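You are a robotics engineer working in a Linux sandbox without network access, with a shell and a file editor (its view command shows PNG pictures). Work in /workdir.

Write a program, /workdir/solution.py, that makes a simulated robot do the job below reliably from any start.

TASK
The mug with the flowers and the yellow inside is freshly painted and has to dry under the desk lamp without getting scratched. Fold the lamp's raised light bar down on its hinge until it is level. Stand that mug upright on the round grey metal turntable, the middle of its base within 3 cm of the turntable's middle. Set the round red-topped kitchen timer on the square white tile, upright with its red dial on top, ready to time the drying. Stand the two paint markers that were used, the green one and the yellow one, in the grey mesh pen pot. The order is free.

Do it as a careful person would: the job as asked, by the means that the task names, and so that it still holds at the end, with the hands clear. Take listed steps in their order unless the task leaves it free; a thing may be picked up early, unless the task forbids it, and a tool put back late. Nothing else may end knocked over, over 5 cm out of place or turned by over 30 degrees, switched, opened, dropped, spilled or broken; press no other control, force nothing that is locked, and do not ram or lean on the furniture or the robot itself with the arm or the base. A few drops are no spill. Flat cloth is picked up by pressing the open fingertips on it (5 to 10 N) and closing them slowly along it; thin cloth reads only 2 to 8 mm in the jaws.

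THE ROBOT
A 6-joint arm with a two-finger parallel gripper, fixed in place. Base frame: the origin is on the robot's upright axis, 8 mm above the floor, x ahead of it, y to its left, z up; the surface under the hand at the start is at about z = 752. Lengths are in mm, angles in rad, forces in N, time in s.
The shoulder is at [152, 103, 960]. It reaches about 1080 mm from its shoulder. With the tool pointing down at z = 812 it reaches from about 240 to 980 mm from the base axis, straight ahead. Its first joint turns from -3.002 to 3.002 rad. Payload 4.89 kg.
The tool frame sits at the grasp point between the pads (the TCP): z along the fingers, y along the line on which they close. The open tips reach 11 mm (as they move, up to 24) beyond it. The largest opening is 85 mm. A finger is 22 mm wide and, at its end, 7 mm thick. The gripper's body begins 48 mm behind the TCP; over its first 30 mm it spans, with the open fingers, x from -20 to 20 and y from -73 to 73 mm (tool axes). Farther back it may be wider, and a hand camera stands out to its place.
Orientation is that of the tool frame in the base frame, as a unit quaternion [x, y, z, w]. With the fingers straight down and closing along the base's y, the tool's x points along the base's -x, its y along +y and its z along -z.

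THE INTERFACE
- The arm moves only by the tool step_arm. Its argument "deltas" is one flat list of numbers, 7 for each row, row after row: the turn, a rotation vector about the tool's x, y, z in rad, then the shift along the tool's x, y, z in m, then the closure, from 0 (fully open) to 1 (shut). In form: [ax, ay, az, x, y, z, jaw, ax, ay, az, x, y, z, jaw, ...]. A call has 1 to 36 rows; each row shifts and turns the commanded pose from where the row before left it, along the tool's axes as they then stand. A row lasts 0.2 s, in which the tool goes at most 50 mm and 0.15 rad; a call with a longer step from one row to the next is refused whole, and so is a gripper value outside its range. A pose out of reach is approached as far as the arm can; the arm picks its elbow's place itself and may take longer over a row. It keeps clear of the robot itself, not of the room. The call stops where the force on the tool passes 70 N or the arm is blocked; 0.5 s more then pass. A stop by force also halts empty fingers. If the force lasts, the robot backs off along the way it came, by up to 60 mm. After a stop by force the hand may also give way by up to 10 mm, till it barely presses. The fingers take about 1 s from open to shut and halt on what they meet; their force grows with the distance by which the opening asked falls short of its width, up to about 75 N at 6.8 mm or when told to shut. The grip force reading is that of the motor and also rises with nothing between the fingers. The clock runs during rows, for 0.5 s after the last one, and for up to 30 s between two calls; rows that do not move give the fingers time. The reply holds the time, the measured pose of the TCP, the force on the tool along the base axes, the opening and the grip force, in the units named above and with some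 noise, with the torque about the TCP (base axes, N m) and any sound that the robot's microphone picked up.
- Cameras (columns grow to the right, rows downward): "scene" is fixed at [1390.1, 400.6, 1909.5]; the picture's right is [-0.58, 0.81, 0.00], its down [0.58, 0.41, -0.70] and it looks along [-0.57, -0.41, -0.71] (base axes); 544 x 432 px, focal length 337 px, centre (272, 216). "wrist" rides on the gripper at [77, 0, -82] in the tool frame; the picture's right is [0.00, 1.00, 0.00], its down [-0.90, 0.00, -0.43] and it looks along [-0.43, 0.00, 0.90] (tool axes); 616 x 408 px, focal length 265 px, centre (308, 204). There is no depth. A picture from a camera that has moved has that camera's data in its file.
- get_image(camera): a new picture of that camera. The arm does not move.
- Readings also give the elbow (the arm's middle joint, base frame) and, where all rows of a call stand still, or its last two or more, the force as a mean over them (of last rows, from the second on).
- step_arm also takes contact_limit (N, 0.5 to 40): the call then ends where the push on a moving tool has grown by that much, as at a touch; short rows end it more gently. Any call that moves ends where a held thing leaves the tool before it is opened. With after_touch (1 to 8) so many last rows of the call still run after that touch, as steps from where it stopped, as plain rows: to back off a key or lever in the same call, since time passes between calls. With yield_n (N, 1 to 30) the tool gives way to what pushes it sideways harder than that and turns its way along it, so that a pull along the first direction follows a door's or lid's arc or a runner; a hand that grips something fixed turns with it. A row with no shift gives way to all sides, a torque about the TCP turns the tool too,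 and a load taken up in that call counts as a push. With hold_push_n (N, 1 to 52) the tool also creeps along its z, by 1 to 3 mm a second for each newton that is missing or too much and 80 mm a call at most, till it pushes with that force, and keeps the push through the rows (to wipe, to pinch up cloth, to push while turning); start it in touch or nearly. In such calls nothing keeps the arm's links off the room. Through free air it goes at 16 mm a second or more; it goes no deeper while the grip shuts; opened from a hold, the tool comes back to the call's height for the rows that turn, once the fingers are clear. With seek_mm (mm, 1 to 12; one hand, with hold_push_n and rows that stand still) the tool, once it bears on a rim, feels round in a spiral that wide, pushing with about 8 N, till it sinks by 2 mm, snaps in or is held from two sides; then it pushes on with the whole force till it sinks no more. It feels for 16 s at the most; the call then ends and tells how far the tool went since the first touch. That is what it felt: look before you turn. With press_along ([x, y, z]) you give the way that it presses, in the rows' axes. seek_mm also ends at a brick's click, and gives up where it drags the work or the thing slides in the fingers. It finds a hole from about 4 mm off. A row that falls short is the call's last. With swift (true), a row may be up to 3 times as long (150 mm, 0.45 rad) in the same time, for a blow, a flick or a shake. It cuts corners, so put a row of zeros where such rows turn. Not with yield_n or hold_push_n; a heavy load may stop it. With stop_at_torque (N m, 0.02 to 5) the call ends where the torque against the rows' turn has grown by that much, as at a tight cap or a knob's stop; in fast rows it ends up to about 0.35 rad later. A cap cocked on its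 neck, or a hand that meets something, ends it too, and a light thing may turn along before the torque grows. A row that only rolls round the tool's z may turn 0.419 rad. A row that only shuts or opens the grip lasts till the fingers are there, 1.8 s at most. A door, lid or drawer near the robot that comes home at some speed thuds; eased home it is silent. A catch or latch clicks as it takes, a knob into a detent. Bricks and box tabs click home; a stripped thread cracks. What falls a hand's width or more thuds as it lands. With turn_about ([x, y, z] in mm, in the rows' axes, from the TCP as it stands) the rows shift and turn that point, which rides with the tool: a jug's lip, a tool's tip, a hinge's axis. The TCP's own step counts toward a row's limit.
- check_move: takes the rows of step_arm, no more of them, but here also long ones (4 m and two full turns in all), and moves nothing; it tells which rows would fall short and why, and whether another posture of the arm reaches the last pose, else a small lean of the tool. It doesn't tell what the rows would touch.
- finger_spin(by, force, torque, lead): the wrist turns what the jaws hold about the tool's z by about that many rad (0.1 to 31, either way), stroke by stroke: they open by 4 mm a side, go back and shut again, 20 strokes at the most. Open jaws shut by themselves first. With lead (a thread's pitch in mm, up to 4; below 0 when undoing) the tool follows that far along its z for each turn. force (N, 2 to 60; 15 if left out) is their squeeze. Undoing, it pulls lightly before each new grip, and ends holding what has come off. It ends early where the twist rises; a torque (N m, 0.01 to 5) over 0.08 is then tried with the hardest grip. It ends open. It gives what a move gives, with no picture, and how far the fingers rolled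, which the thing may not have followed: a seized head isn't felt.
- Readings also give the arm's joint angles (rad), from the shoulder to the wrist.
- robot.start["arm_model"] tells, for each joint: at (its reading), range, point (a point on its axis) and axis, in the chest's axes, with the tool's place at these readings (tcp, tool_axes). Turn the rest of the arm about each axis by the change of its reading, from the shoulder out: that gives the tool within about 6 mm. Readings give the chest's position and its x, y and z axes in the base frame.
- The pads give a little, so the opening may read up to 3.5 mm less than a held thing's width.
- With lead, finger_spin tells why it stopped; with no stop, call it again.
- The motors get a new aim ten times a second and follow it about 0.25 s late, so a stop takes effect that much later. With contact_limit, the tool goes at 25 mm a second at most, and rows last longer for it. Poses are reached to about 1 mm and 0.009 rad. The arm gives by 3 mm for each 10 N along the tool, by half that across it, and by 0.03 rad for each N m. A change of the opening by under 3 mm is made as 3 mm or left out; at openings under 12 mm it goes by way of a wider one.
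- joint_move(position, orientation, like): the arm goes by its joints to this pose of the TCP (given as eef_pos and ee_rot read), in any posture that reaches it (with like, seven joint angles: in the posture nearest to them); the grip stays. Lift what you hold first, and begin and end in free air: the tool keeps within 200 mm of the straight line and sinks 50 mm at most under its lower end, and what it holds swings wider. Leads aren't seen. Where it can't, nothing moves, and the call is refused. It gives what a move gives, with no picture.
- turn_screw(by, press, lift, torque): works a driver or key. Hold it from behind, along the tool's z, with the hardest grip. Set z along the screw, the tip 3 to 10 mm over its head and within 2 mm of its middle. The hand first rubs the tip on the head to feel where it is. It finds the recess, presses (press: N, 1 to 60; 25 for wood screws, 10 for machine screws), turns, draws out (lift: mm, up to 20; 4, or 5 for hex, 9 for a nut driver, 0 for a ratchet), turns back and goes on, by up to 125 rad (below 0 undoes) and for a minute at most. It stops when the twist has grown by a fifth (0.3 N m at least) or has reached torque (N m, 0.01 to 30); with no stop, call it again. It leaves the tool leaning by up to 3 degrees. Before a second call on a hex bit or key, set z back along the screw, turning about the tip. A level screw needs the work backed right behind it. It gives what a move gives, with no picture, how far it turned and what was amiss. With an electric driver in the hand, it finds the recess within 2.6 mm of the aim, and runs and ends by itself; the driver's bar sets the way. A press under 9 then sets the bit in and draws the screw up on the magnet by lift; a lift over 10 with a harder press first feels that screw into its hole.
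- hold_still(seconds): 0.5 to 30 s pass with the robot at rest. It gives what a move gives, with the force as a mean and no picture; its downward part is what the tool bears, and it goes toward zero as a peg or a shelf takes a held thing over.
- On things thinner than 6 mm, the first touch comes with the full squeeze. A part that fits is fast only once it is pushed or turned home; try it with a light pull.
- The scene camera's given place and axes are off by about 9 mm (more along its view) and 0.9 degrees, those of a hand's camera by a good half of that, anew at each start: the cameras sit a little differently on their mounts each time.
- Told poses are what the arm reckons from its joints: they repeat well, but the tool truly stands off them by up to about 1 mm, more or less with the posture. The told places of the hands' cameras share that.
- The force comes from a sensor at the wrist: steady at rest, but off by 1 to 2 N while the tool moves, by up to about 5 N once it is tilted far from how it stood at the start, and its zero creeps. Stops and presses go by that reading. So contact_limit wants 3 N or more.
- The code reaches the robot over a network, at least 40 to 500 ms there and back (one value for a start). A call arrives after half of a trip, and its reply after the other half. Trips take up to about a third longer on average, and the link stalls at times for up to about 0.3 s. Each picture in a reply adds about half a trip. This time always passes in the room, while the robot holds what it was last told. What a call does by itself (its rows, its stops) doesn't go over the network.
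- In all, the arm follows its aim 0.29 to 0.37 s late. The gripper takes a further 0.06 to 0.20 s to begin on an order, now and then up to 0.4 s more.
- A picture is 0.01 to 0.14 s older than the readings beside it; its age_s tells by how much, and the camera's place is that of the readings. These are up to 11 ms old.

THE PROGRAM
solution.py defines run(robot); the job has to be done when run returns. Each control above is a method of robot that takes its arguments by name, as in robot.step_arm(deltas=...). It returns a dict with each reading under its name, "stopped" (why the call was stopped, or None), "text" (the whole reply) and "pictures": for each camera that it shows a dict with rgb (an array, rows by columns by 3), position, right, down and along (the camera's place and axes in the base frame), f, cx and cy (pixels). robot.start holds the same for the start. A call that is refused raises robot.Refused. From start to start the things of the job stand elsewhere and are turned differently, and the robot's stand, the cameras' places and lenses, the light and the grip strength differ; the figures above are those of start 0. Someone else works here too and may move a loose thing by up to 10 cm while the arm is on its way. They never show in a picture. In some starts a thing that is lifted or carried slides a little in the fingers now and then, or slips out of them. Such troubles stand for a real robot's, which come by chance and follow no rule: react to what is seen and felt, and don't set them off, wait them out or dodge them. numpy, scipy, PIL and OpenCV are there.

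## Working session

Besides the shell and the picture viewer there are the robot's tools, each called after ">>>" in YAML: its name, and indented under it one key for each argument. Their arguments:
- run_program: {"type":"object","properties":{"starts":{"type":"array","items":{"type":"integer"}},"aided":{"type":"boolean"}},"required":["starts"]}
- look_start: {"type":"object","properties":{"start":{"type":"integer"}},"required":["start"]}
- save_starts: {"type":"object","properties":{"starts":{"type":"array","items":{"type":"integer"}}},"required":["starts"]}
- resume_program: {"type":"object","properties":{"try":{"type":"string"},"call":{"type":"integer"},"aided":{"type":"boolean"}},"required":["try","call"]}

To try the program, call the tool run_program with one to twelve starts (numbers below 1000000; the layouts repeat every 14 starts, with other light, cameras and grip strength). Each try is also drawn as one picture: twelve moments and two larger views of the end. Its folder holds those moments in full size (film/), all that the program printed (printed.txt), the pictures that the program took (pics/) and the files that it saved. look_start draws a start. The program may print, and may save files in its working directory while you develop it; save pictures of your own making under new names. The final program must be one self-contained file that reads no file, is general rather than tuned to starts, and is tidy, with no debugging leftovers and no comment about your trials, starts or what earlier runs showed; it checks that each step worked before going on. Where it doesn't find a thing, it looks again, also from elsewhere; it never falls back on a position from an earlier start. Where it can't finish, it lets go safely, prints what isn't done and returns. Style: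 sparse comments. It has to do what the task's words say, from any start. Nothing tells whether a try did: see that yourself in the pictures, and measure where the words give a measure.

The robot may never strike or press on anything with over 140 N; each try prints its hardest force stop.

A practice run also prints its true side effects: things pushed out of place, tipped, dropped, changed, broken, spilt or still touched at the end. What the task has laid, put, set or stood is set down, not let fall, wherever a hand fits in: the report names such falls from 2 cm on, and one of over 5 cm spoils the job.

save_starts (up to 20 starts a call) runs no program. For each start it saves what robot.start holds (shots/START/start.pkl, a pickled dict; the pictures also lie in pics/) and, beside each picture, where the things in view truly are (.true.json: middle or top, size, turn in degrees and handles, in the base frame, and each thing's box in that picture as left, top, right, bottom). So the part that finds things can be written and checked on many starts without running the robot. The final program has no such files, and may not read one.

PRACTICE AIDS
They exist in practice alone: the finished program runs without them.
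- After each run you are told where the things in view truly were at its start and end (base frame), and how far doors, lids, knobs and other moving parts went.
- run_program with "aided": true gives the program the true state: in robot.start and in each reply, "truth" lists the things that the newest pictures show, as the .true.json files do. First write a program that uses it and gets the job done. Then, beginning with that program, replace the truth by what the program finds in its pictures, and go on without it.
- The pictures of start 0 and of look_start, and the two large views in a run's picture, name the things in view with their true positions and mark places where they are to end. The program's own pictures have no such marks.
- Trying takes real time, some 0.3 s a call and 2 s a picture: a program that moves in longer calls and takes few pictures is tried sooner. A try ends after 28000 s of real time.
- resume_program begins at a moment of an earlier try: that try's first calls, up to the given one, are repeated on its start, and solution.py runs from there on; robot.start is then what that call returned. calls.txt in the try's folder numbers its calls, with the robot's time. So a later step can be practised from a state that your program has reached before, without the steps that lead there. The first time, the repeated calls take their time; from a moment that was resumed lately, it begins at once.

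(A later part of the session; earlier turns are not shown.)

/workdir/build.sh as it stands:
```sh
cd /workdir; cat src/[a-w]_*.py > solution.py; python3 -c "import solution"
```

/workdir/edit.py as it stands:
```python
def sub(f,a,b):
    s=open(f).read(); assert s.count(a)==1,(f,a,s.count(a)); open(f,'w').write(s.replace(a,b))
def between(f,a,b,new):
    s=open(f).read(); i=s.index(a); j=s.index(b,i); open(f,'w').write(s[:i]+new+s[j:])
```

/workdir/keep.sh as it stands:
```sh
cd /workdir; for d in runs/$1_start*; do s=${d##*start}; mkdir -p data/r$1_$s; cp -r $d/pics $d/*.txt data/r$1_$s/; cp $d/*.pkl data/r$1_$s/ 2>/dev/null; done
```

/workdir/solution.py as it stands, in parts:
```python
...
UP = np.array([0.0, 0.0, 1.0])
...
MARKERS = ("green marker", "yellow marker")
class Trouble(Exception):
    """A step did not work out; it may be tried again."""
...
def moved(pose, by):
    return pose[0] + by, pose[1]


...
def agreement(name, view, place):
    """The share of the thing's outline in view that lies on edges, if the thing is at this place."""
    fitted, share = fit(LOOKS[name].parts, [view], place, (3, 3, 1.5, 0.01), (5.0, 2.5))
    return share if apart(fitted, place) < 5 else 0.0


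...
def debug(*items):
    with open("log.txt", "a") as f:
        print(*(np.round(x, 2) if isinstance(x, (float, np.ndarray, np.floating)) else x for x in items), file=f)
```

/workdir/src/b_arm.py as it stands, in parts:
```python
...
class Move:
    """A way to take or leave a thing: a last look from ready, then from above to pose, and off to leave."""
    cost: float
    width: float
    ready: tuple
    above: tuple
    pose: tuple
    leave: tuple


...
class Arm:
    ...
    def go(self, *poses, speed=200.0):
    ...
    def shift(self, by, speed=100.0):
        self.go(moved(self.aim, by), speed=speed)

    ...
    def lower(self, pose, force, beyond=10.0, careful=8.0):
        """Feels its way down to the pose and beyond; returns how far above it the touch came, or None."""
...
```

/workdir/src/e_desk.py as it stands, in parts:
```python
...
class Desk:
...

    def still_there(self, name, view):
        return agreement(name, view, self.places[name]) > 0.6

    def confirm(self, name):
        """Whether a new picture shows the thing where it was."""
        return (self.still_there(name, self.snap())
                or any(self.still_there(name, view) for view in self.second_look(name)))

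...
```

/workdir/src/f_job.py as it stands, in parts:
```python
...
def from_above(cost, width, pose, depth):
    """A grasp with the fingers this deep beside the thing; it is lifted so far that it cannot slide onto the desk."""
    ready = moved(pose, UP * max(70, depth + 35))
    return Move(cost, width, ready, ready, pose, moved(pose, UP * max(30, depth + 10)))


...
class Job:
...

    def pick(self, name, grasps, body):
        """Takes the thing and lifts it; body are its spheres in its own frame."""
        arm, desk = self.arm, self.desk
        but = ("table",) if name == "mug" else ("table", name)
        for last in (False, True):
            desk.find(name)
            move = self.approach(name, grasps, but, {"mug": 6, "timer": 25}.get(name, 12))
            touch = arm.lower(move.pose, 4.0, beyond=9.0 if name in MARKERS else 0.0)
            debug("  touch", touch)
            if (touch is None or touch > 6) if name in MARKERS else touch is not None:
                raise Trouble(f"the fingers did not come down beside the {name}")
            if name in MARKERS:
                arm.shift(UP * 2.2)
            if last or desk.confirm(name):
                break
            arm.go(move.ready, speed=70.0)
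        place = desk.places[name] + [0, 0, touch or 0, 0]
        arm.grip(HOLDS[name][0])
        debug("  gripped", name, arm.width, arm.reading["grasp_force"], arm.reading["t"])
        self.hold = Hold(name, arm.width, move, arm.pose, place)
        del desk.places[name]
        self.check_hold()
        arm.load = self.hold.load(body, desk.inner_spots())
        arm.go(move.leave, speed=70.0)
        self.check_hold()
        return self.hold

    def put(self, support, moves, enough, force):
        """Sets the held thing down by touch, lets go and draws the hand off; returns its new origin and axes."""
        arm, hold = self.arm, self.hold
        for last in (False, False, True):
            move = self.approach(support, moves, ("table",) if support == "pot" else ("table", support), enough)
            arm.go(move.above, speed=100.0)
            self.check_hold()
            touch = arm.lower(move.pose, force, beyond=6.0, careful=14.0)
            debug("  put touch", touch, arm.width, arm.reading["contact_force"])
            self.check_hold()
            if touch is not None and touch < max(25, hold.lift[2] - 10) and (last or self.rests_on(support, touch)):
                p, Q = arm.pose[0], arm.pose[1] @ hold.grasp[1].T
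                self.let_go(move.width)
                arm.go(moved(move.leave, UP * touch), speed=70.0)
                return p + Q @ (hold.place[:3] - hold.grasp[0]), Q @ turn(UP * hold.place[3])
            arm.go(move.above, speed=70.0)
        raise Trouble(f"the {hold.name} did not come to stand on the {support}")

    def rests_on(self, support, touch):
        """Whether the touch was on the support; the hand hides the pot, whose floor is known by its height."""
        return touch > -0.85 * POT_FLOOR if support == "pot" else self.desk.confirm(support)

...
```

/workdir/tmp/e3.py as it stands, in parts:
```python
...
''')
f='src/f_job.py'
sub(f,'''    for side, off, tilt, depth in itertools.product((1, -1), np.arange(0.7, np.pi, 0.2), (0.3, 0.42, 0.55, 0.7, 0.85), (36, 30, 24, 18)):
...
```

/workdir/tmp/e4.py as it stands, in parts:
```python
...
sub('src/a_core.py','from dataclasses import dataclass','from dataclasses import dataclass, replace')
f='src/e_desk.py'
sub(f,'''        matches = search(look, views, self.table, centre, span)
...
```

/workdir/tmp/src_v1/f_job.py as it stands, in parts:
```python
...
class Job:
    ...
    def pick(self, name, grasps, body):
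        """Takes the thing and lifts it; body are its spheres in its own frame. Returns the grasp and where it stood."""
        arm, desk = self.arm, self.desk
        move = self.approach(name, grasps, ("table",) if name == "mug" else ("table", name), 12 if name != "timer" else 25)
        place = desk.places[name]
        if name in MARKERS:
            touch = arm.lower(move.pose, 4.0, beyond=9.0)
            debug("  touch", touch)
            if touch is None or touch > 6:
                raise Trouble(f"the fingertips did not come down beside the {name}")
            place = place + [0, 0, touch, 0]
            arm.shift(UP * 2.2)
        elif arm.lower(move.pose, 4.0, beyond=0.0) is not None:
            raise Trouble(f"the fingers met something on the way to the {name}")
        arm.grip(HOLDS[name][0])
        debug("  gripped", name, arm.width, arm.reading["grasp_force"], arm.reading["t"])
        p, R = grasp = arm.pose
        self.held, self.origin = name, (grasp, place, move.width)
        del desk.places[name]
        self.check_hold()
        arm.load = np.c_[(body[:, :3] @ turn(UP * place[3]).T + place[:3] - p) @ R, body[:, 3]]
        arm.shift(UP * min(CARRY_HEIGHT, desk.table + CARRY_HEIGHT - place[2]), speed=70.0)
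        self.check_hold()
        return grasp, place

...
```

>>> run_program:
  starts: [1008,1009,1012,1013,1014,1015,1016,1017,1018,1019,1020,1021]

```text
start 1008: the program ran to its end; ended at 477 s after 229 calls; force stops 0; side effects: none; picture: runs/035_start1008/film.png
truly, at the start (base frame, mm): light bar of the lamp middle [792.0, -369.0, 1280.0], turned to 60.0 degrees (shut 0.0, open 60.0); daisy mug middle [924.0, 400.0, 800.0], turned -136.0 degrees; middle of the banding wheel top [904.0, 141.0, 814.0], turned -136.0 degrees; kitchen timer middle [660.0, -301.0, 769.0], turned -103.0 degrees; test tile middle [743.0, 37.0, 755.0], turned 32.0 degrees; new green paint marker middle [542.0, 82.0, 758.0], turned -136.0 degrees; pen pot middle [464.0, -149.0, 801.0], turned 88.0 degrees; yellow paint marker middle [627.0, 166.0, 758.0], turned -136.0 degrees
truly, at the end (base frame, mm): light bar of the lamp middle [852.0, -308.0, 1137.0], turned to -0.0 degrees (shut 0.0, open 60.0); daisy mug middle [924.0, 151.0, 862.0], turned -149.0 degrees; kitchen timer middle [744.0, 38.0, 775.0], turned -76.0 degrees; test tile middle [744.0, 37.0, 755.0], turned 32.0 degrees; pen pot middle [464.0, -149.0, 801.0], turned 88.0 degrees; yellow paint marker middle [463.0, -171.0, 818.0], turned -71.0 degrees
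truly, parts that move: light bar of the lamp turns from 0 (shut) to 60 (open) degrees: 60 at the start, -0 to 60 on the way, -0 at the end; dial turns from 0 (shut) to 355 (open) degrees: 0 at the start, 0 to 0 on the way, 0 at the end; wheel head turns from 0 (shut) to 360 (open) degrees: -0 at the start, -0.2 to 0.2 on the way, 0.2 at the end; lamp switch turns from -10 (shut) to 10 (open) degrees: 10 at the start, 10 to 10 on the way, 10 at the end
Done.

start 1009: the program ran to its end; ended at 370 s after 235 calls; force stops 0; side effects: none; picture: runs/035_start1009/film.png
truly, at the start (base frame, mm): light bar of the lamp middle [755.0, -363.0, 1298.0], turned to 60.0 degrees (shut 0.0, open 60.0); daisy mug middle [882.0, 418.0, 818.0], turned -139.0 degrees; middle of the banding wheel top [895.0, 140.0, 832.0], turned -139.0 degrees; kitchen timer middle [477.0, -36.0, 787.0], turned 16.0 degrees; test tile middle [749.0, -28.0, 773.0], turned -131.0 degrees; new green paint marker middle [529.0, 101.0, 776.0], turned -139.0 degrees; pen pot middle [677.0, 64.0, 819.0], turned -58.0 degrees; yellow paint marker middle [619.0, 180.0, 776.0], turned -139.0 degrees
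truly, at the end (base frame, mm): light bar of the lamp middle [817.0, -307.0, 1157.0], turned to 0.8 degrees (shut 0.0, open 60.0); daisy mug middle [907.0, 162.0, 880.0], turned -110.0 degrees; middle of the banding wheel top [895.0, 140.0, 832.0], turned -136.0 degrees; kitchen timer middle [749.0, -28.0, 793.0], turned -12.0 degrees; test tile middle [750.0, -28.0, 773.0], turned -131.0 degrees; new green paint marker middle [675.0, 87.0, 836.0], turned -144.0 degrees; pen pot middle [677.0, 64.0, 819.0], turned -58.0 degrees; yellow paint marker middle [697.0, 67.0, 836.0], turned 164.0 degrees
truly, parts that move: light bar of the lamp turns from 0 (shut) to 60 (open) degrees: 60 at the start, 0.8 to 60 on the way, 0.8 at the end; dial turns from 0 (shut) to 355 (open) degrees: 0 at the start, 0 to 0.1 on the way, 0.1 at the end; lamp switch turns from -10 (shut) to 10 (open) degrees: 10 at the start, 10 to 10 on the way, 10 at the end; wheel head turns from 0 (shut) to 360 (open) degrees: -0 at the start, -0.1 to 2.2 on the way, 2.2 at the end
Done.

start 1012: the program ran to its end; ended at 410 s after 238 calls; force stops 0; side effects: none; picture: runs/035_start1012/film.png
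truly, at the start (base frame, mm): light bar of the lamp middle [748.0, -327.0, 1291.0], turned to 60.0 degrees (shut 0.0, open 60.0); daisy mug middle [754.0, 409.0, 811.0], turned -135.0 degrees; middle of the banding wheel top [860.0, 183.0, 825.0], turned -135.0 degrees; kitchen timer middle [540.0, -238.0, 780.0], turned 33.0 degrees; test tile middle [658.0, 65.0, 766.0], turned 5.0 degrees; new green paint marker middle [497.0, 124.0, 769.0], turned -135.0 degrees; pen pot middle [451.0, 19.0, 812.0], turned 29.0 degrees; yellow paint marker middle [583.0, 208.0, 769.0], turned -135.0 degrees
truly, at the end (base frame, mm): light bar of the lamp middle [807.0, -268.0, 1149.0], turned to 0.2 degrees (shut 0.0, open 60.0); daisy mug middle [871.0, 205.0, 873.0], turned -114.0 degrees; kitchen timer middle [659.0, 65.0, 786.0], turned 31.0 degrees; test tile middle [659.0, 65.0, 766.0], turned 5.0 degrees; new green paint marker middle [446.0, -4.0, 829.0], turned -87.0 degrees; pen pot middle [451.0, 19.0, 812.0], turned 29.0 degrees; yellow paint marker middle [443.0, 38.0, 829.0], turned -86.0 degrees
truly, parts that move: light bar of the lamp turns from 0 (shut) to 60 (open) degrees: 60 at the start, 0.2 to 60 on the way, 0.2 at the end; dial turns from 0 (shut) to 355 (open) degrees: 0 at the start, 0 to 3.7 on the way, 1 at the end; lamp switch turns from -10 (shut) to 10 (open) degrees: 10 at the start, 10 to 10 on the way, 10 at the end; wheel head turns from 0 (shut) to 360 (open) degrees: -0 at the start, -0.5 to -0 on the way, -0.5 at the end
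Trouble: the fingers did not come down beside the timer.
Done.

start 1013: the program ran to its end; ended at 440 s after 227 calls; force stops 0; side effects: none; picture: runs/035_start1013/film.png
truly, at the start (base frame, mm): light bar of the lamp middle [756.0, -291.0, 1281.0], turned to 60.0 degrees (shut 0.0, open 60.0); daisy mug middle [874.0, 504.0, 801.0], turned -133.0 degrees; middle of the banding wheel top [844.0, 224.0, 815.0], turned -133.0 degrees; kitchen timer middle [582.0, -281.0, 770.0], turned -47.0 degrees; test tile middle [698.0, 144.0, 756.0], turned 153.0 degrees; new green paint marker middle [484.0, 148.0, 759.0], turned -133.0 degrees; pen pot middle [341.0, 101.0, 802.0], turned -147.0 degrees; yellow paint marker middle [566.0, 236.0, 759.0], turned -133.0 degrees
truly, at the end (base frame, mm): light bar of the lamp middle [812.0, -228.0, 1139.0], turned to 0.2 degrees (shut 0.0, open 60.0); daisy mug middle [853.0, 248.0, 863.0], turned -112.0 degrees; kitchen timer middle [698.0, 144.0, 776.0], turned -49.0 degrees; test tile middle [698.0, 144.0, 756.0], turned 153.0 degrees; new green paint marker middle [324.0, 115.0, 819.0], turned -95.0 degrees; pen pot middle [341.0, 101.0, 802.0], turned -147.0 degrees
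truly, parts that move: light bar of the lamp turns from 0 (shut) to 60 (open) degrees: 60 at the start, 0.2 to 60 on the way, 0.2 at the end; dial turns from 0 (shut) to 355 (open) degrees: 0 at the start, 0 to 0.1 on the way, 0.1 at the end; lamp switch turns from -10 (shut) to 10 (open) degrees: 10 at the start, 10 to 10 on the way, 10 at the end; wheel head turns from 0 (shut) to 360 (open) degrees: -0 at the start, -0 to 1.6 on the way, 1.6 at the end
Done.

start 1014: the program ran to its end; ended at 451 s after 238 calls; force stops 0; side effects: none; picture: runs/035_start1014/film.png
truly, at the start (base frame, mm): light bar of the lamp middle [828.0, -277.0, 1282.0], turned to 60.0 degrees (shut 0.0, open 60.0); daisy mug middle [786.0, 433.0, 801.0], turned -130.0 degrees; middle of the banding wheel top [893.0, 241.0, 815.0], turned -130.0 degrees; kitchen timer middle [599.0, -227.0, 771.0], turned -99.0 degrees; test tile middle [719.0, 86.0, 756.0], turned 41.0 degrees; new green paint marker middle [537.0, 148.0, 760.0], turned -130.0 degrees; pen pot middle [390.0, 56.0, 802.0], turned -4.0 degrees; yellow paint marker middle [615.0, 240.0, 760.0], turned -130.0 degrees
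truly, at the end (base frame, mm): light bar of the lamp middle [882.0, -213.0, 1140.0], turned to 0.5 degrees (shut 0.0, open 60.0); daisy mug middle [903.0, 262.0, 863.0], turned -110.0 degrees; kitchen timer middle [720.0, 86.0, 777.0], turned -112.0 degrees; test tile middle [719.0, 86.0, 756.0], turned 41.0 degrees; new green paint marker middle [370.0, 69.0, 819.0], turned -91.0 degrees; pen pot middle [390.0, 56.0, 802.0], turned -4.0 degrees; yellow paint marker middle [381.0, 36.0, 819.0], turned -90.0 degrees
truly, parts that move: light bar of the lamp turns from 0 (shut) to 60 (open) degrees: 60 at the start, 0.5 to 60 on the way, 0.5 at the end; dial turns from 0 (shut) to 355 (open) degrees: 0 at the start, 0 to 0.6 on the way, 0.5 at the end; wheel head turns from 0 (shut) to 360 (open) degrees: -0 at the start, -1.3 to -0 on the way, -1.3 at the end; lamp switch turns from -10 (shut) to 10 (open) degrees: 10 at the start, 10 to 10 on the way, 10 at the end
Trouble: the fingers did not come down beside the timer.
Done.

start 1015: the program ran to its end; ended at 375 s after 226 calls; force stops 0; side effects: none; picture: runs/035_start1015/film.png
truly, at the start (base frame, mm): light bar of the lamp middle [771.0, -354.0, 1280.0], turned to 60.0 degrees (shut 0.0, open 60.0); daisy mug middle [790.0, 360.0, 800.0], turned -133.0 degrees; middle of the banding wheel top [860.0, 161.0, 814.0], turned -133.0 degrees; kitchen timer middle [493.0, -187.0, 769.0], turned -100.0 degrees; test tile middle [656.0, 43.0, 755.0], turned -145.0 degrees; new green paint marker middle [501.0, 85.0, 758.0], turned -133.0 degrees; pen pot middle [387.0, -69.0, 801.0], turned 106.0 degrees; yellow paint marker middle [582.0, 173.0, 758.0], turned -133.0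 degrees
truly, at the end (base frame, mm): light bar of the lamp middle [828.0, -293.0, 1139.0], turned to 0.6 degrees (shut 0.0, open 60.0); daisy mug middle [872.0, 183.0, 862.0], turned -111.0 degrees; kitchen timer middle [656.0, 44.0, 775.0], turned -75.0 degrees; test tile middle [656.0, 43.0, 755.0], turned -145.0 degrees; new green paint marker middle [373.0, -51.0, 818.0], turned -79.0 degrees; pen pot middle [387.0, -69.0, 801.0], turned 106.0 degrees; yellow paint marker middle [382.0, -90.0, 818.0], turned -79.0 degrees
truly, parts that move: light bar of the lamp turns from 0 (shut) to 60 (open) degrees: 60 at the start, 0.6 to 60 on the way, 0.6 at the end; dial turns from 0 (shut) to 355 (open) degrees: 0 at the start, 0 to 0.1 on the way, 0.1 at the end; lamp switch turns from -10 (shut) to 10 (open) degrees: 10 at the start, 10 to 10 on the way, 10 at the end; wheel head turns from 0 (shut) to 360 (open) degrees: -0 at the start, -0.7 to -0 on the way, -0.7 at the end
Done.

start 1016: the program ran to its end; ended at 400 s after 239 calls; force stops 0; side effects: none; picture: runs/035_start1016/film.png
truly, at the start (base frame, mm): light bar of the lamp middle [763.0, -426.0, 1294.0], turned to 60.0 degrees (shut 0.0, open 60.0); daisy mug middle [794.0, 303.0, 813.0], turned -142.0 degrees; middle of the banding wheel top [929.0, 69.0, 827.0], turned -142.0 degrees; kitchen timer middle [498.0, -244.0, 783.0], turned -105.0 degrees; test tile middle [745.0, -16.0, 768.0], turned -104.0 degrees; new green paint marker middle [562.0, 49.0, 772.0], turned -142.0 degrees; pen pot middle [380.0, -106.0, 814.0], turned 99.0 degrees; yellow paint marker middle [656.0, 124.0, 772.0], turned -142.0 degrees
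truly, at the end (base frame, mm): light bar of the lamp middle [828.0, -375.0, 1151.0], turned to 0.2 degrees (shut 0.0, open 60.0); daisy mug middle [943.0, 90.0, 875.0], turned -121.0 degrees; kitchen timer middle [744.0, -16.0, 789.0], turned -82.0 degrees; test tile middle [745.0, -16.0, 768.0], turned -104.0 degrees; pen pot middle [380.0, -106.0, 814.0], turned 99.0 degrees; yellow paint marker middle [378.0, -127.0, 831.0], turned -75.0 degrees
truly, parts that move: light bar of the lamp turns from 0 (shut) to 60 (open) degrees: 60 at the start, 0.2 to 60 on the way, 0.2 at the end; dial turns from 0 (shut) to 355 (open) degrees: 0 at the start, 0 to 0 on the way, 0 at the end; wheel head turns from 0 (shut) to 360 (open) degrees: -0 at the start, -0 to 0.8 on the way, 0.8 at the end; lamp switch turns from -10 (shut) to 10 (open) degrees: 10 at the start, 10 to 10 on the way, 10 at the end
Done.

start 1017: the program ran to its end; ended at 399 s after 226 calls; force stops 0; side effects: none; picture: runs/035_start1017/film.png
truly, at the start (base frame, mm): light bar of the lamp middle [767.0, -324.0, 1297.0], turned to 60.0 degrees (shut 0.0, open 60.0); daisy mug middle [853.0, 495.0, 817.0], turned -134.0 degrees; middle of the banding wheel top [864.0, 189.0, 831.0], turned -134.0 degrees; kitchen timer middle [685.0, -193.0, 786.0], turned 140.0 degrees; test tile middle [703.0, 64.0, 772.0], turned -39.0 degrees; new green paint marker middle [503.0, 119.0, 775.0], turned -134.0 degrees; pen pot middle [403.0, 3.0, 818.0], turned -83.0 degrees; yellow paint marker middle [586.0, 206.0, 775.0], turned -134.0 degrees
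truly, at the end (base frame, mm): light bar of the lamp middle [824.0, -264.0, 1156.0], turned to 0.4 degrees (shut 0.0, open 60.0); daisy mug middle [874.0, 212.0, 879.0], turned -110.0 degrees; kitchen timer middle [703.0, 64.0, 792.0], turned 160.0 degrees; test tile middle [703.0, 64.0, 772.0], turned -39.0 degrees; new green paint marker middle [384.0, 14.0, 835.0], turned -86.0 degrees; pen pot middle [403.0, 3.0, 818.0], turned -83.0 degrees; yellow paint marker middle [408.0, 24.0, 835.0], turned -119.0 degrees
truly, parts that move: light bar of the lamp turns from 0 (shut) to 60 (open) degrees: 60 at the start, 0.4 to 60 on the way, 0.4 at the end; dial turns from 0 (shut) to 355 (open) degrees: 0 at the start, 0 to 0 on the way, 0 at the end; lamp switch turns from -10 (shut) to 10 (open) degrees: 10 at the start, 10 to 10 on the way, 10 at the end; wheel head turns from 0 (shut) to 360 (open) degrees: -0 at the start, -0.1 to 0.2 on the way, -0.1 at the end
Done.

start 1018: the program ran to its end; ended at 420 s after 226 calls; force stops 0; side effects: none; picture: runs/035_start1018/film.png
truly, at the start (base frame, mm): light bar of the lamp middle [777.0, -299.0, 1289.0], turned to 60.0 degrees (shut 0.0, open 60.0); daisy mug middle [841.0, 534.0, 809.0], turned -134.0 degrees; middle of the banding wheel top [873.0, 214.0, 823.0], turned -134.0 degrees; kitchen timer middle [448.0, -129.0, 778.0], turned 22.0 degrees; test tile middle [743.0, 34.0, 764.0], turned -126.0 degrees; new green paint marker middle [513.0, 144.0, 767.0], turned -134.0 degrees; pen pot middle [387.0, 13.0, 810.0], turned -85.0 degrees; yellow paint marker middle [595.0, 230.0, 767.0], turned -134.0 degrees
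truly, at the end (base frame, mm): light bar of the lamp middle [834.0, -239.0, 1146.0], turned to -0.0 degrees (shut 0.0, open 60.0); daisy mug middle [881.0, 232.0, 871.0], turned -104.0 degrees; middle of the banding wheel top [873.0, 214.0, 823.0], turned -133.0 degrees; kitchen timer middle [743.0, 35.0, 784.0], turned 41.0 degrees; test tile middle [743.0, 34.0, 764.0], turned -126.0 degrees; new green paint marker middle [368.0, -2.0, 827.0], turned -86.0 degrees; pen pot middle [387.0, 13.0, 810.0], turned -85.0 degrees
truly, parts that move: light bar of the lamp turns from 0 (shut) to 60 (open) degrees: 60 at the start, -0 to 60 on the way, -0 at the end; dial turns from 0 (shut) to 355 (open) degrees: 0 at the start, 0 to 0.1 on the way, 0.1 at the end; lamp switch turns from -10 (shut) to 10 (open) degrees: 10 at the start, 10 to 10 on the way, 10 at the end; wheel head turns from 0 (shut) to 360 (open) degrees: -0 at the start, -0 to 1.1 on the way, 1.1 at the end
Done.

start 1019: the program ran to its end; ended at 523 s after 247 calls; force stops 0; side effects: none; picture: runs/035_start1019/film.png
truly, at the start (base frame, mm): light bar of the lamp middle [802.0, -272.0, 1279.0], turned to 60.0 degrees (shut 0.0, open 60.0); daisy mug middle [925.0, 446.0, 799.0], turned -131.0 degrees; middle of the banding wheel top [871.0, 245.0, 813.0], turned -131.0 degrees; kitchen timer middle [499.0, -126.0, 768.0], turned 6.0 degrees; test tile middle [717.0, 126.0, 754.0], turned -54.0 degrees; new green paint marker middle [515.0, 156.0, 757.0], turned -131.0 degrees; pen pot middle [485.0, 41.0, 800.0], turned 25.0 degrees; yellow paint marker middle [593.0, 247.0, 757.0], turned -131.0 degrees
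truly, at the end (base frame, mm): light bar of the lamp middle [857.0, -208.0, 1136.0], turned to -0.0 degrees (shut 0.0, open 60.0); daisy mug middle [882.0, 269.0, 861.0], turned -111.0 degrees; kitchen timer middle [717.0, 127.0, 774.0], turned 30.0 degrees; test tile middle [717.0, 126.0, 754.0], turned -54.0 degrees; new green paint marker middle [466.0, 54.0, 817.0], turned -89.0 degrees; pen pot middle [485.0, 41.0, 800.0], turned 25.0 degrees; yellow paint marker middle [478.0, 20.0, 817.0], turned 129.0 degrees
truly, parts that move: light bar of the lamp turns from 0 (shut) to 60 (open) degrees: 60 at the start, 0 to 60 on the way, -0 at the end; dial turns from 0 (shut) to 355 (open) degrees: 0 at the start, 0 to 0.3 on the way, 0.3 at the end; lamp switch turns from -10 (shut) to 10 (open) degrees: 10 at the start, 10 to 10 on the way, 10 at the end; wheel head turns from 0 (shut) to 360 (open) degrees: -0 at the start, -1 to -0 on the way, -1 at the end
Trouble: the yellow marker is not firmly in the fingers.
Done.

start 1020: the program ran to its end; ended at 420 s after 226 calls; force stops 0; side effects: none; picture: runs/035_start1020/film.png
truly, at the start (base frame, mm): light bar of the lamp middle [762.0, -351.0, 1290.0], turned to 60.0 degrees (shut 0.0, open 60.0); daisy mug middle [846.0, 415.0, 809.0], turned -137.0 degrees; middle of the banding wheel top [892.0, 155.0, 823.0], turned -137.0 degrees; kitchen timer middle [643.0, -280.0, 779.0], turned -55.0 degrees; test tile middle [721.0, -6.0, 764.0], turned 33.0 degrees; new green paint marker middle [528.0, 108.0, 768.0], turned -137.0 degrees; pen pot middle [525.0, -44.0, 810.0], turned -95.0 degrees; yellow paint marker middle [616.0, 189.0, 768.0], turned -137.0 degrees
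truly, at the end (base frame, mm): light bar of the lamp middle [824.0, -294.0, 1147.0], turned to -0.0 degrees (shut 0.0, open 60.0); daisy mug middle [905.0, 176.0, 871.0], turned -117.0 degrees; kitchen timer middle [721.0, -6.0, 785.0], turned -24.0 degrees; test tile middle [721.0, -6.0, 764.0], turned 33.0 degrees; new green paint marker middle [515.0, -26.0, 827.0], turned -79.0 degrees; pen pot middle [525.0, -44.0, 810.0], turned -95.0 degrees; yellow paint marker middle [524.0, -68.0, 828.0], turned -78.0 degrees
truly, parts that move: light bar of the lamp turns from 0 (shut) to 60 (open) degrees: 60 at the start, 0 to 60 on the way, -0 at the end; dial turns from 0 (shut) to 355 (open) degrees: 0 at the start, 0 to 0 on the way, 0 at the end; lamp switch turns from -10 (shut) to 10 (open) degrees: 10 at the start, 10 to 10 on the way, 10 at the end; wheel head turns from 0 (shut) to 360 (open) degrees: -0 at the start, -0.3 to -0 on the way, -0.3 at the end
Done.

start 1021: the program ran to its end; ended at 428 s after 249 calls; force stops 0; side effects: none; picture: runs/035_start1021/film.png
truly, at the start (base frame, mm): light bar of the lamp middle [751.0, -443.0, 1286.0], turned to 60.0 degrees (shut 0.0, open 60.0); daisy mug middle [927.0, 295.0, 805.0], turned -140.0 degrees; middle of the banding wheel top [902.0, 57.0, 819.0], turned -140.0 degrees; kitchen timer middle [584.0, -322.0, 774.0], turned -149.0 degrees; test tile middle [688.0, -60.0, 760.0], turned 63.0 degrees; new green paint marker middle [536.0, 26.0, 763.0], turned -140.0 degrees; pen pot middle [444.0, -211.0, 806.0], turned -53.0 degrees; yellow paint marker middle [627.0, 103.0, 763.0], turned -140.0 degrees
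truly, at the end (base frame, mm): light bar of the lamp middle [814.0, -389.0, 1142.0], turned to -0.0 degrees (shut 0.0, open 60.0); daisy mug middle [916.0, 76.0, 867.0], turned -122.0 degrees; middle of the banding wheel top [902.0, 57.0, 819.0], turned -141.0 degrees; kitchen timer middle [688.0, -61.0, 780.0], turned -108.0 degrees; test tile middle [688.0, -60.0, 760.0], turned 63.0 degrees; new green paint marker middle [426.0, -193.0, 823.0], turned -65.0 degrees; pen pot middle [444.0, -211.0, 806.0], turned -53.0 degrees; yellow paint marker middle [444.0, -231.0, 823.0], turned -65.0 degrees
truly, parts that move: light bar of the lamp turns from 0 (shut) to 60 (open) degrees: 60 at the start, 0 to 60 on the way, -0 at the end; dial turns from 0 (shut) to 355 (open) degrees: 0 at the start, 0 to 0.1 on the way, 0.1 at the end; wheel head turns from 0 (shut) to 360 (open) degrees: -0 at the start, -0.7 to -0 on the way, -0.7 at the end; lamp switch turns from -10 (shut) to 10 (open) degrees: 10 at the start, 10 to 10 on the way, 10 at the end
Done.
```

```bash
cd /workdir && bash keep.sh 035; for s in 1012 1014 1019; do echo == $s; grep -n -B7 -A5 TROUBLE runs/035_start$s/log.txt | cut -c1-140; done; for s in 1009 1016 1021; do echo == $s; grep -n -E "MOVED|review .*\[ *-?[0-9]{2,}|review [a-z ]*\[ *[-0-9.]+ +-?[0-9]{2,}" runs/035_start$s/log.txt | cut -c1-140; done
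```

```text
== 1012
17-  review tile [ 0.03  0.34 -0.   -0.  ] 1.09 1.0
18-  still_there timer 0.96
19-  review timer [ 0.93  0.21 -0.   -0.  ] 0.98 0.94
20-  move timer 0.0 85.0 [ 540.31 -237.65  794.13] [-23.74   0.     0.  ] 48.14
21-  still_there timer 0.98
22-  review timer [-0.17 -0.03 -0.    0.  ] 0.95 0.79
23-  touch 37.07
24:TROUBLE the fingers did not come down beside the timer 80.6 85.1 [ 540.3 -237.6  831.2]
25-  still_there tile 1.0
26-  review tile [ 0.18 -0.1   0.   -0.  ] 1.1 1.0
27-  still_there timer 0.0
28-  review timer [-17.59  54.07  -0.     0.  ] 0.98 1.0
29-  move timer 1.8 85.0 [ 522.72 -183.57  794.13] [15.03  0.    0.  ] 29.18
== 1014
17-  review tile [ 0.35  0.68 -0.    0.  ] 1.09 1.0
18-  still_there timer 1.0
19-  review timer [ 1.08  2.   -0.    0.  ] 1.03 1.0
20-  move timer 0.0 85.0 [ 597.18 -226.72  783.29] [-20.79   0.     0.  ] 49.48
21-  still_there timer 0.98
22-  review timer [ 0.34 -0.51 -0.   -0.  ] 0.96 0.77
23-  touch 40.11
24:TROUBLE the fingers did not come down beside the timer 85.3 85.2 [ 597.  -227.   823.4]
25-  still_there tile 1.0
26-  review tile [ 0.09 -0.02 -0.   -0.  ] 1.11 1.0
27-  still_there timer 0.0
28-  review timer [-2.97 68.29 -0.    0.  ] 1.01 0.96
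29-  move timer 1.8 85.0 [ 594.21 -158.42  783.29] [19.45  0.    0.  ] 26.39
== 1019
76-  still_there yellow marker 1.0
77-  review yellow marker [ 0.22 -0.07 -0.01 -0.  ] 1.12 1.0
78-  move yellow marker 0.0 34.0 [546.96 286.78 774.96] [-40.57   0.   -35.52] 31.18
79-  still_there yellow marker 1.0
80-  review yellow marker [ 1.14 -0.7  -0.    0.  ] 1.01 1.0
81-  touch 1.24
82-  gripped yellow marker 12.8 70.4 299.2
83:TROUBLE the yellow marker is not firmly in the fingers 301.0 5.7 [546.8 287.2 805.1]
84-  MOVED yellow marker [-9.43 -9.87 -1.24  0.01] 1.03 1.0
85-  still_there pot 0.94
86-  review pot [ 0.27 -0.23 -0.   -0.  ] 1.08 0.75
87-  still_there yellow marker 1.0
88-  review yellow marker [-0.44 -0.72  0.    0.  ] 1.11 1.0
== 1009
25:  review timer [60.85 42.81 -0.    0.  ] 1.01 1.0
== 1016
22:  review timer [ 49.84 -25.64  -0.     0.  ] 1.02 0.88
== 1021
```

```bash
cd /workdir && python3 - <<'E'
from edit import *
f='src/f_job.py'
sub(f,'''    ready = moved(pose, UP * max(70, depth + 35))
    return Move(cost, width, ready, ready, pose, moved(pose, UP * max(30, depth + 10)))
''','''    ready, above, leave = (moved(pose, UP * rise) for rise in (max(70, depth + 35), depth + 7, max(30, depth + 10)))
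    return Move(cost, width, ready, above, pose, leave)
''')
between(f,'''            touch = arm.lower(move.pose, 4.0, beyond=9.0''','''            arm.go(move.ready, speed=70.0)''','''            arm.go(move.above, speed=70.0)
            if last or desk.confirm(name):
                touch = self.come_down(name, move.pose)
                if last or desk.confirm(name):
                    break
''')
sub(f,'[0, 0, touch or 0, 0]','[0, 0, touch, 0]')
sub(f,'''    def pick(self''','''    def come_down(self, name, pose):
        """Lowers the fingers round the thing; beside a marker they feel for the desk, whose offset is returned."""
        touch = self.arm.lower(pose, 4.0, beyond=9.0 if name in MARKERS else 0.0)
        debug("  touch", touch)
        if (touch is None or touch > 6) if name in MARKERS else touch is not None:
            raise Trouble(f"the fingers did not come down beside the {name}")
        if name in MARKERS:
            self.arm.shift(UP * 2.2)
        return touch or 0.0

    def pick(self''')
f='src/e_desk.py'
sub(f,'''    def still_there(self, name, view):
''','''    def still_there(self, name, view):
        debug("  glance", name, agreement(name, view, self.places[name])) if __import__("sys")._getframe(1).f_code.co_name == "confirm" else None
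''')
sub('src/b_arm.py','"""A way to take or leave a thing: a last look from ready, then','"""A way to take or leave a thing: a close look from ready, then')
E
bash build.sh; sed -n '/def come_down/,/def put(/p' solution.py
```

```text
    def come_down(self, name, pose):
        """Lowers the fingers round the thing; beside a marker they feel for the desk, whose offset is returned."""
        touch = self.arm.lower(pose, 4.0, beyond=9.0 if name in MARKERS else 0.0)
        debug("  touch", touch)
        if (touch is None or touch > 6) if name in MARKERS else touch is not None:
            raise Trouble(f"the fingers did not come down beside the {name}")
        if name in MARKERS:
            self.arm.shift(UP * 2.2)
        return touch or 0.0

    def pick(self, name, grasps, body):
        """Takes the thing and lifts it; body are its spheres in its own frame."""
        arm, desk = self.arm, self.desk
        but = ("table",) if name == "mug" else ("table", name)
        for last in (False, True):
            desk.find(name)
            move = self.approach(name, grasps, but, {"mug": 6, "timer": 25}.get(name, 12))
            arm.go(move.above, speed=70.0)
            if last or desk.confirm(name):
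                touch = self.come_down(name, move.pose)
                if last or desk.confirm(name):
                    break
            arm.go(move.ready, speed=70.0)
        place = desk.places[name] + [0, 0, touch, 0]
        arm.grip(HOLDS[name][0])
        debug("  gripped", name, arm.width, arm.reading["grasp_force"], arm.reading["t"])
        self.hold = Hold(name, arm.width, move, arm.pose, place)
        del desk.places[name]
        self.check_hold()
        arm.load = self.hold.load(body, desk.inner_spots())
        arm.go(move.leave, speed=70.0)
        self.check_hold()
        return self.hold

    def put(self, support, moves, enough, force):
```

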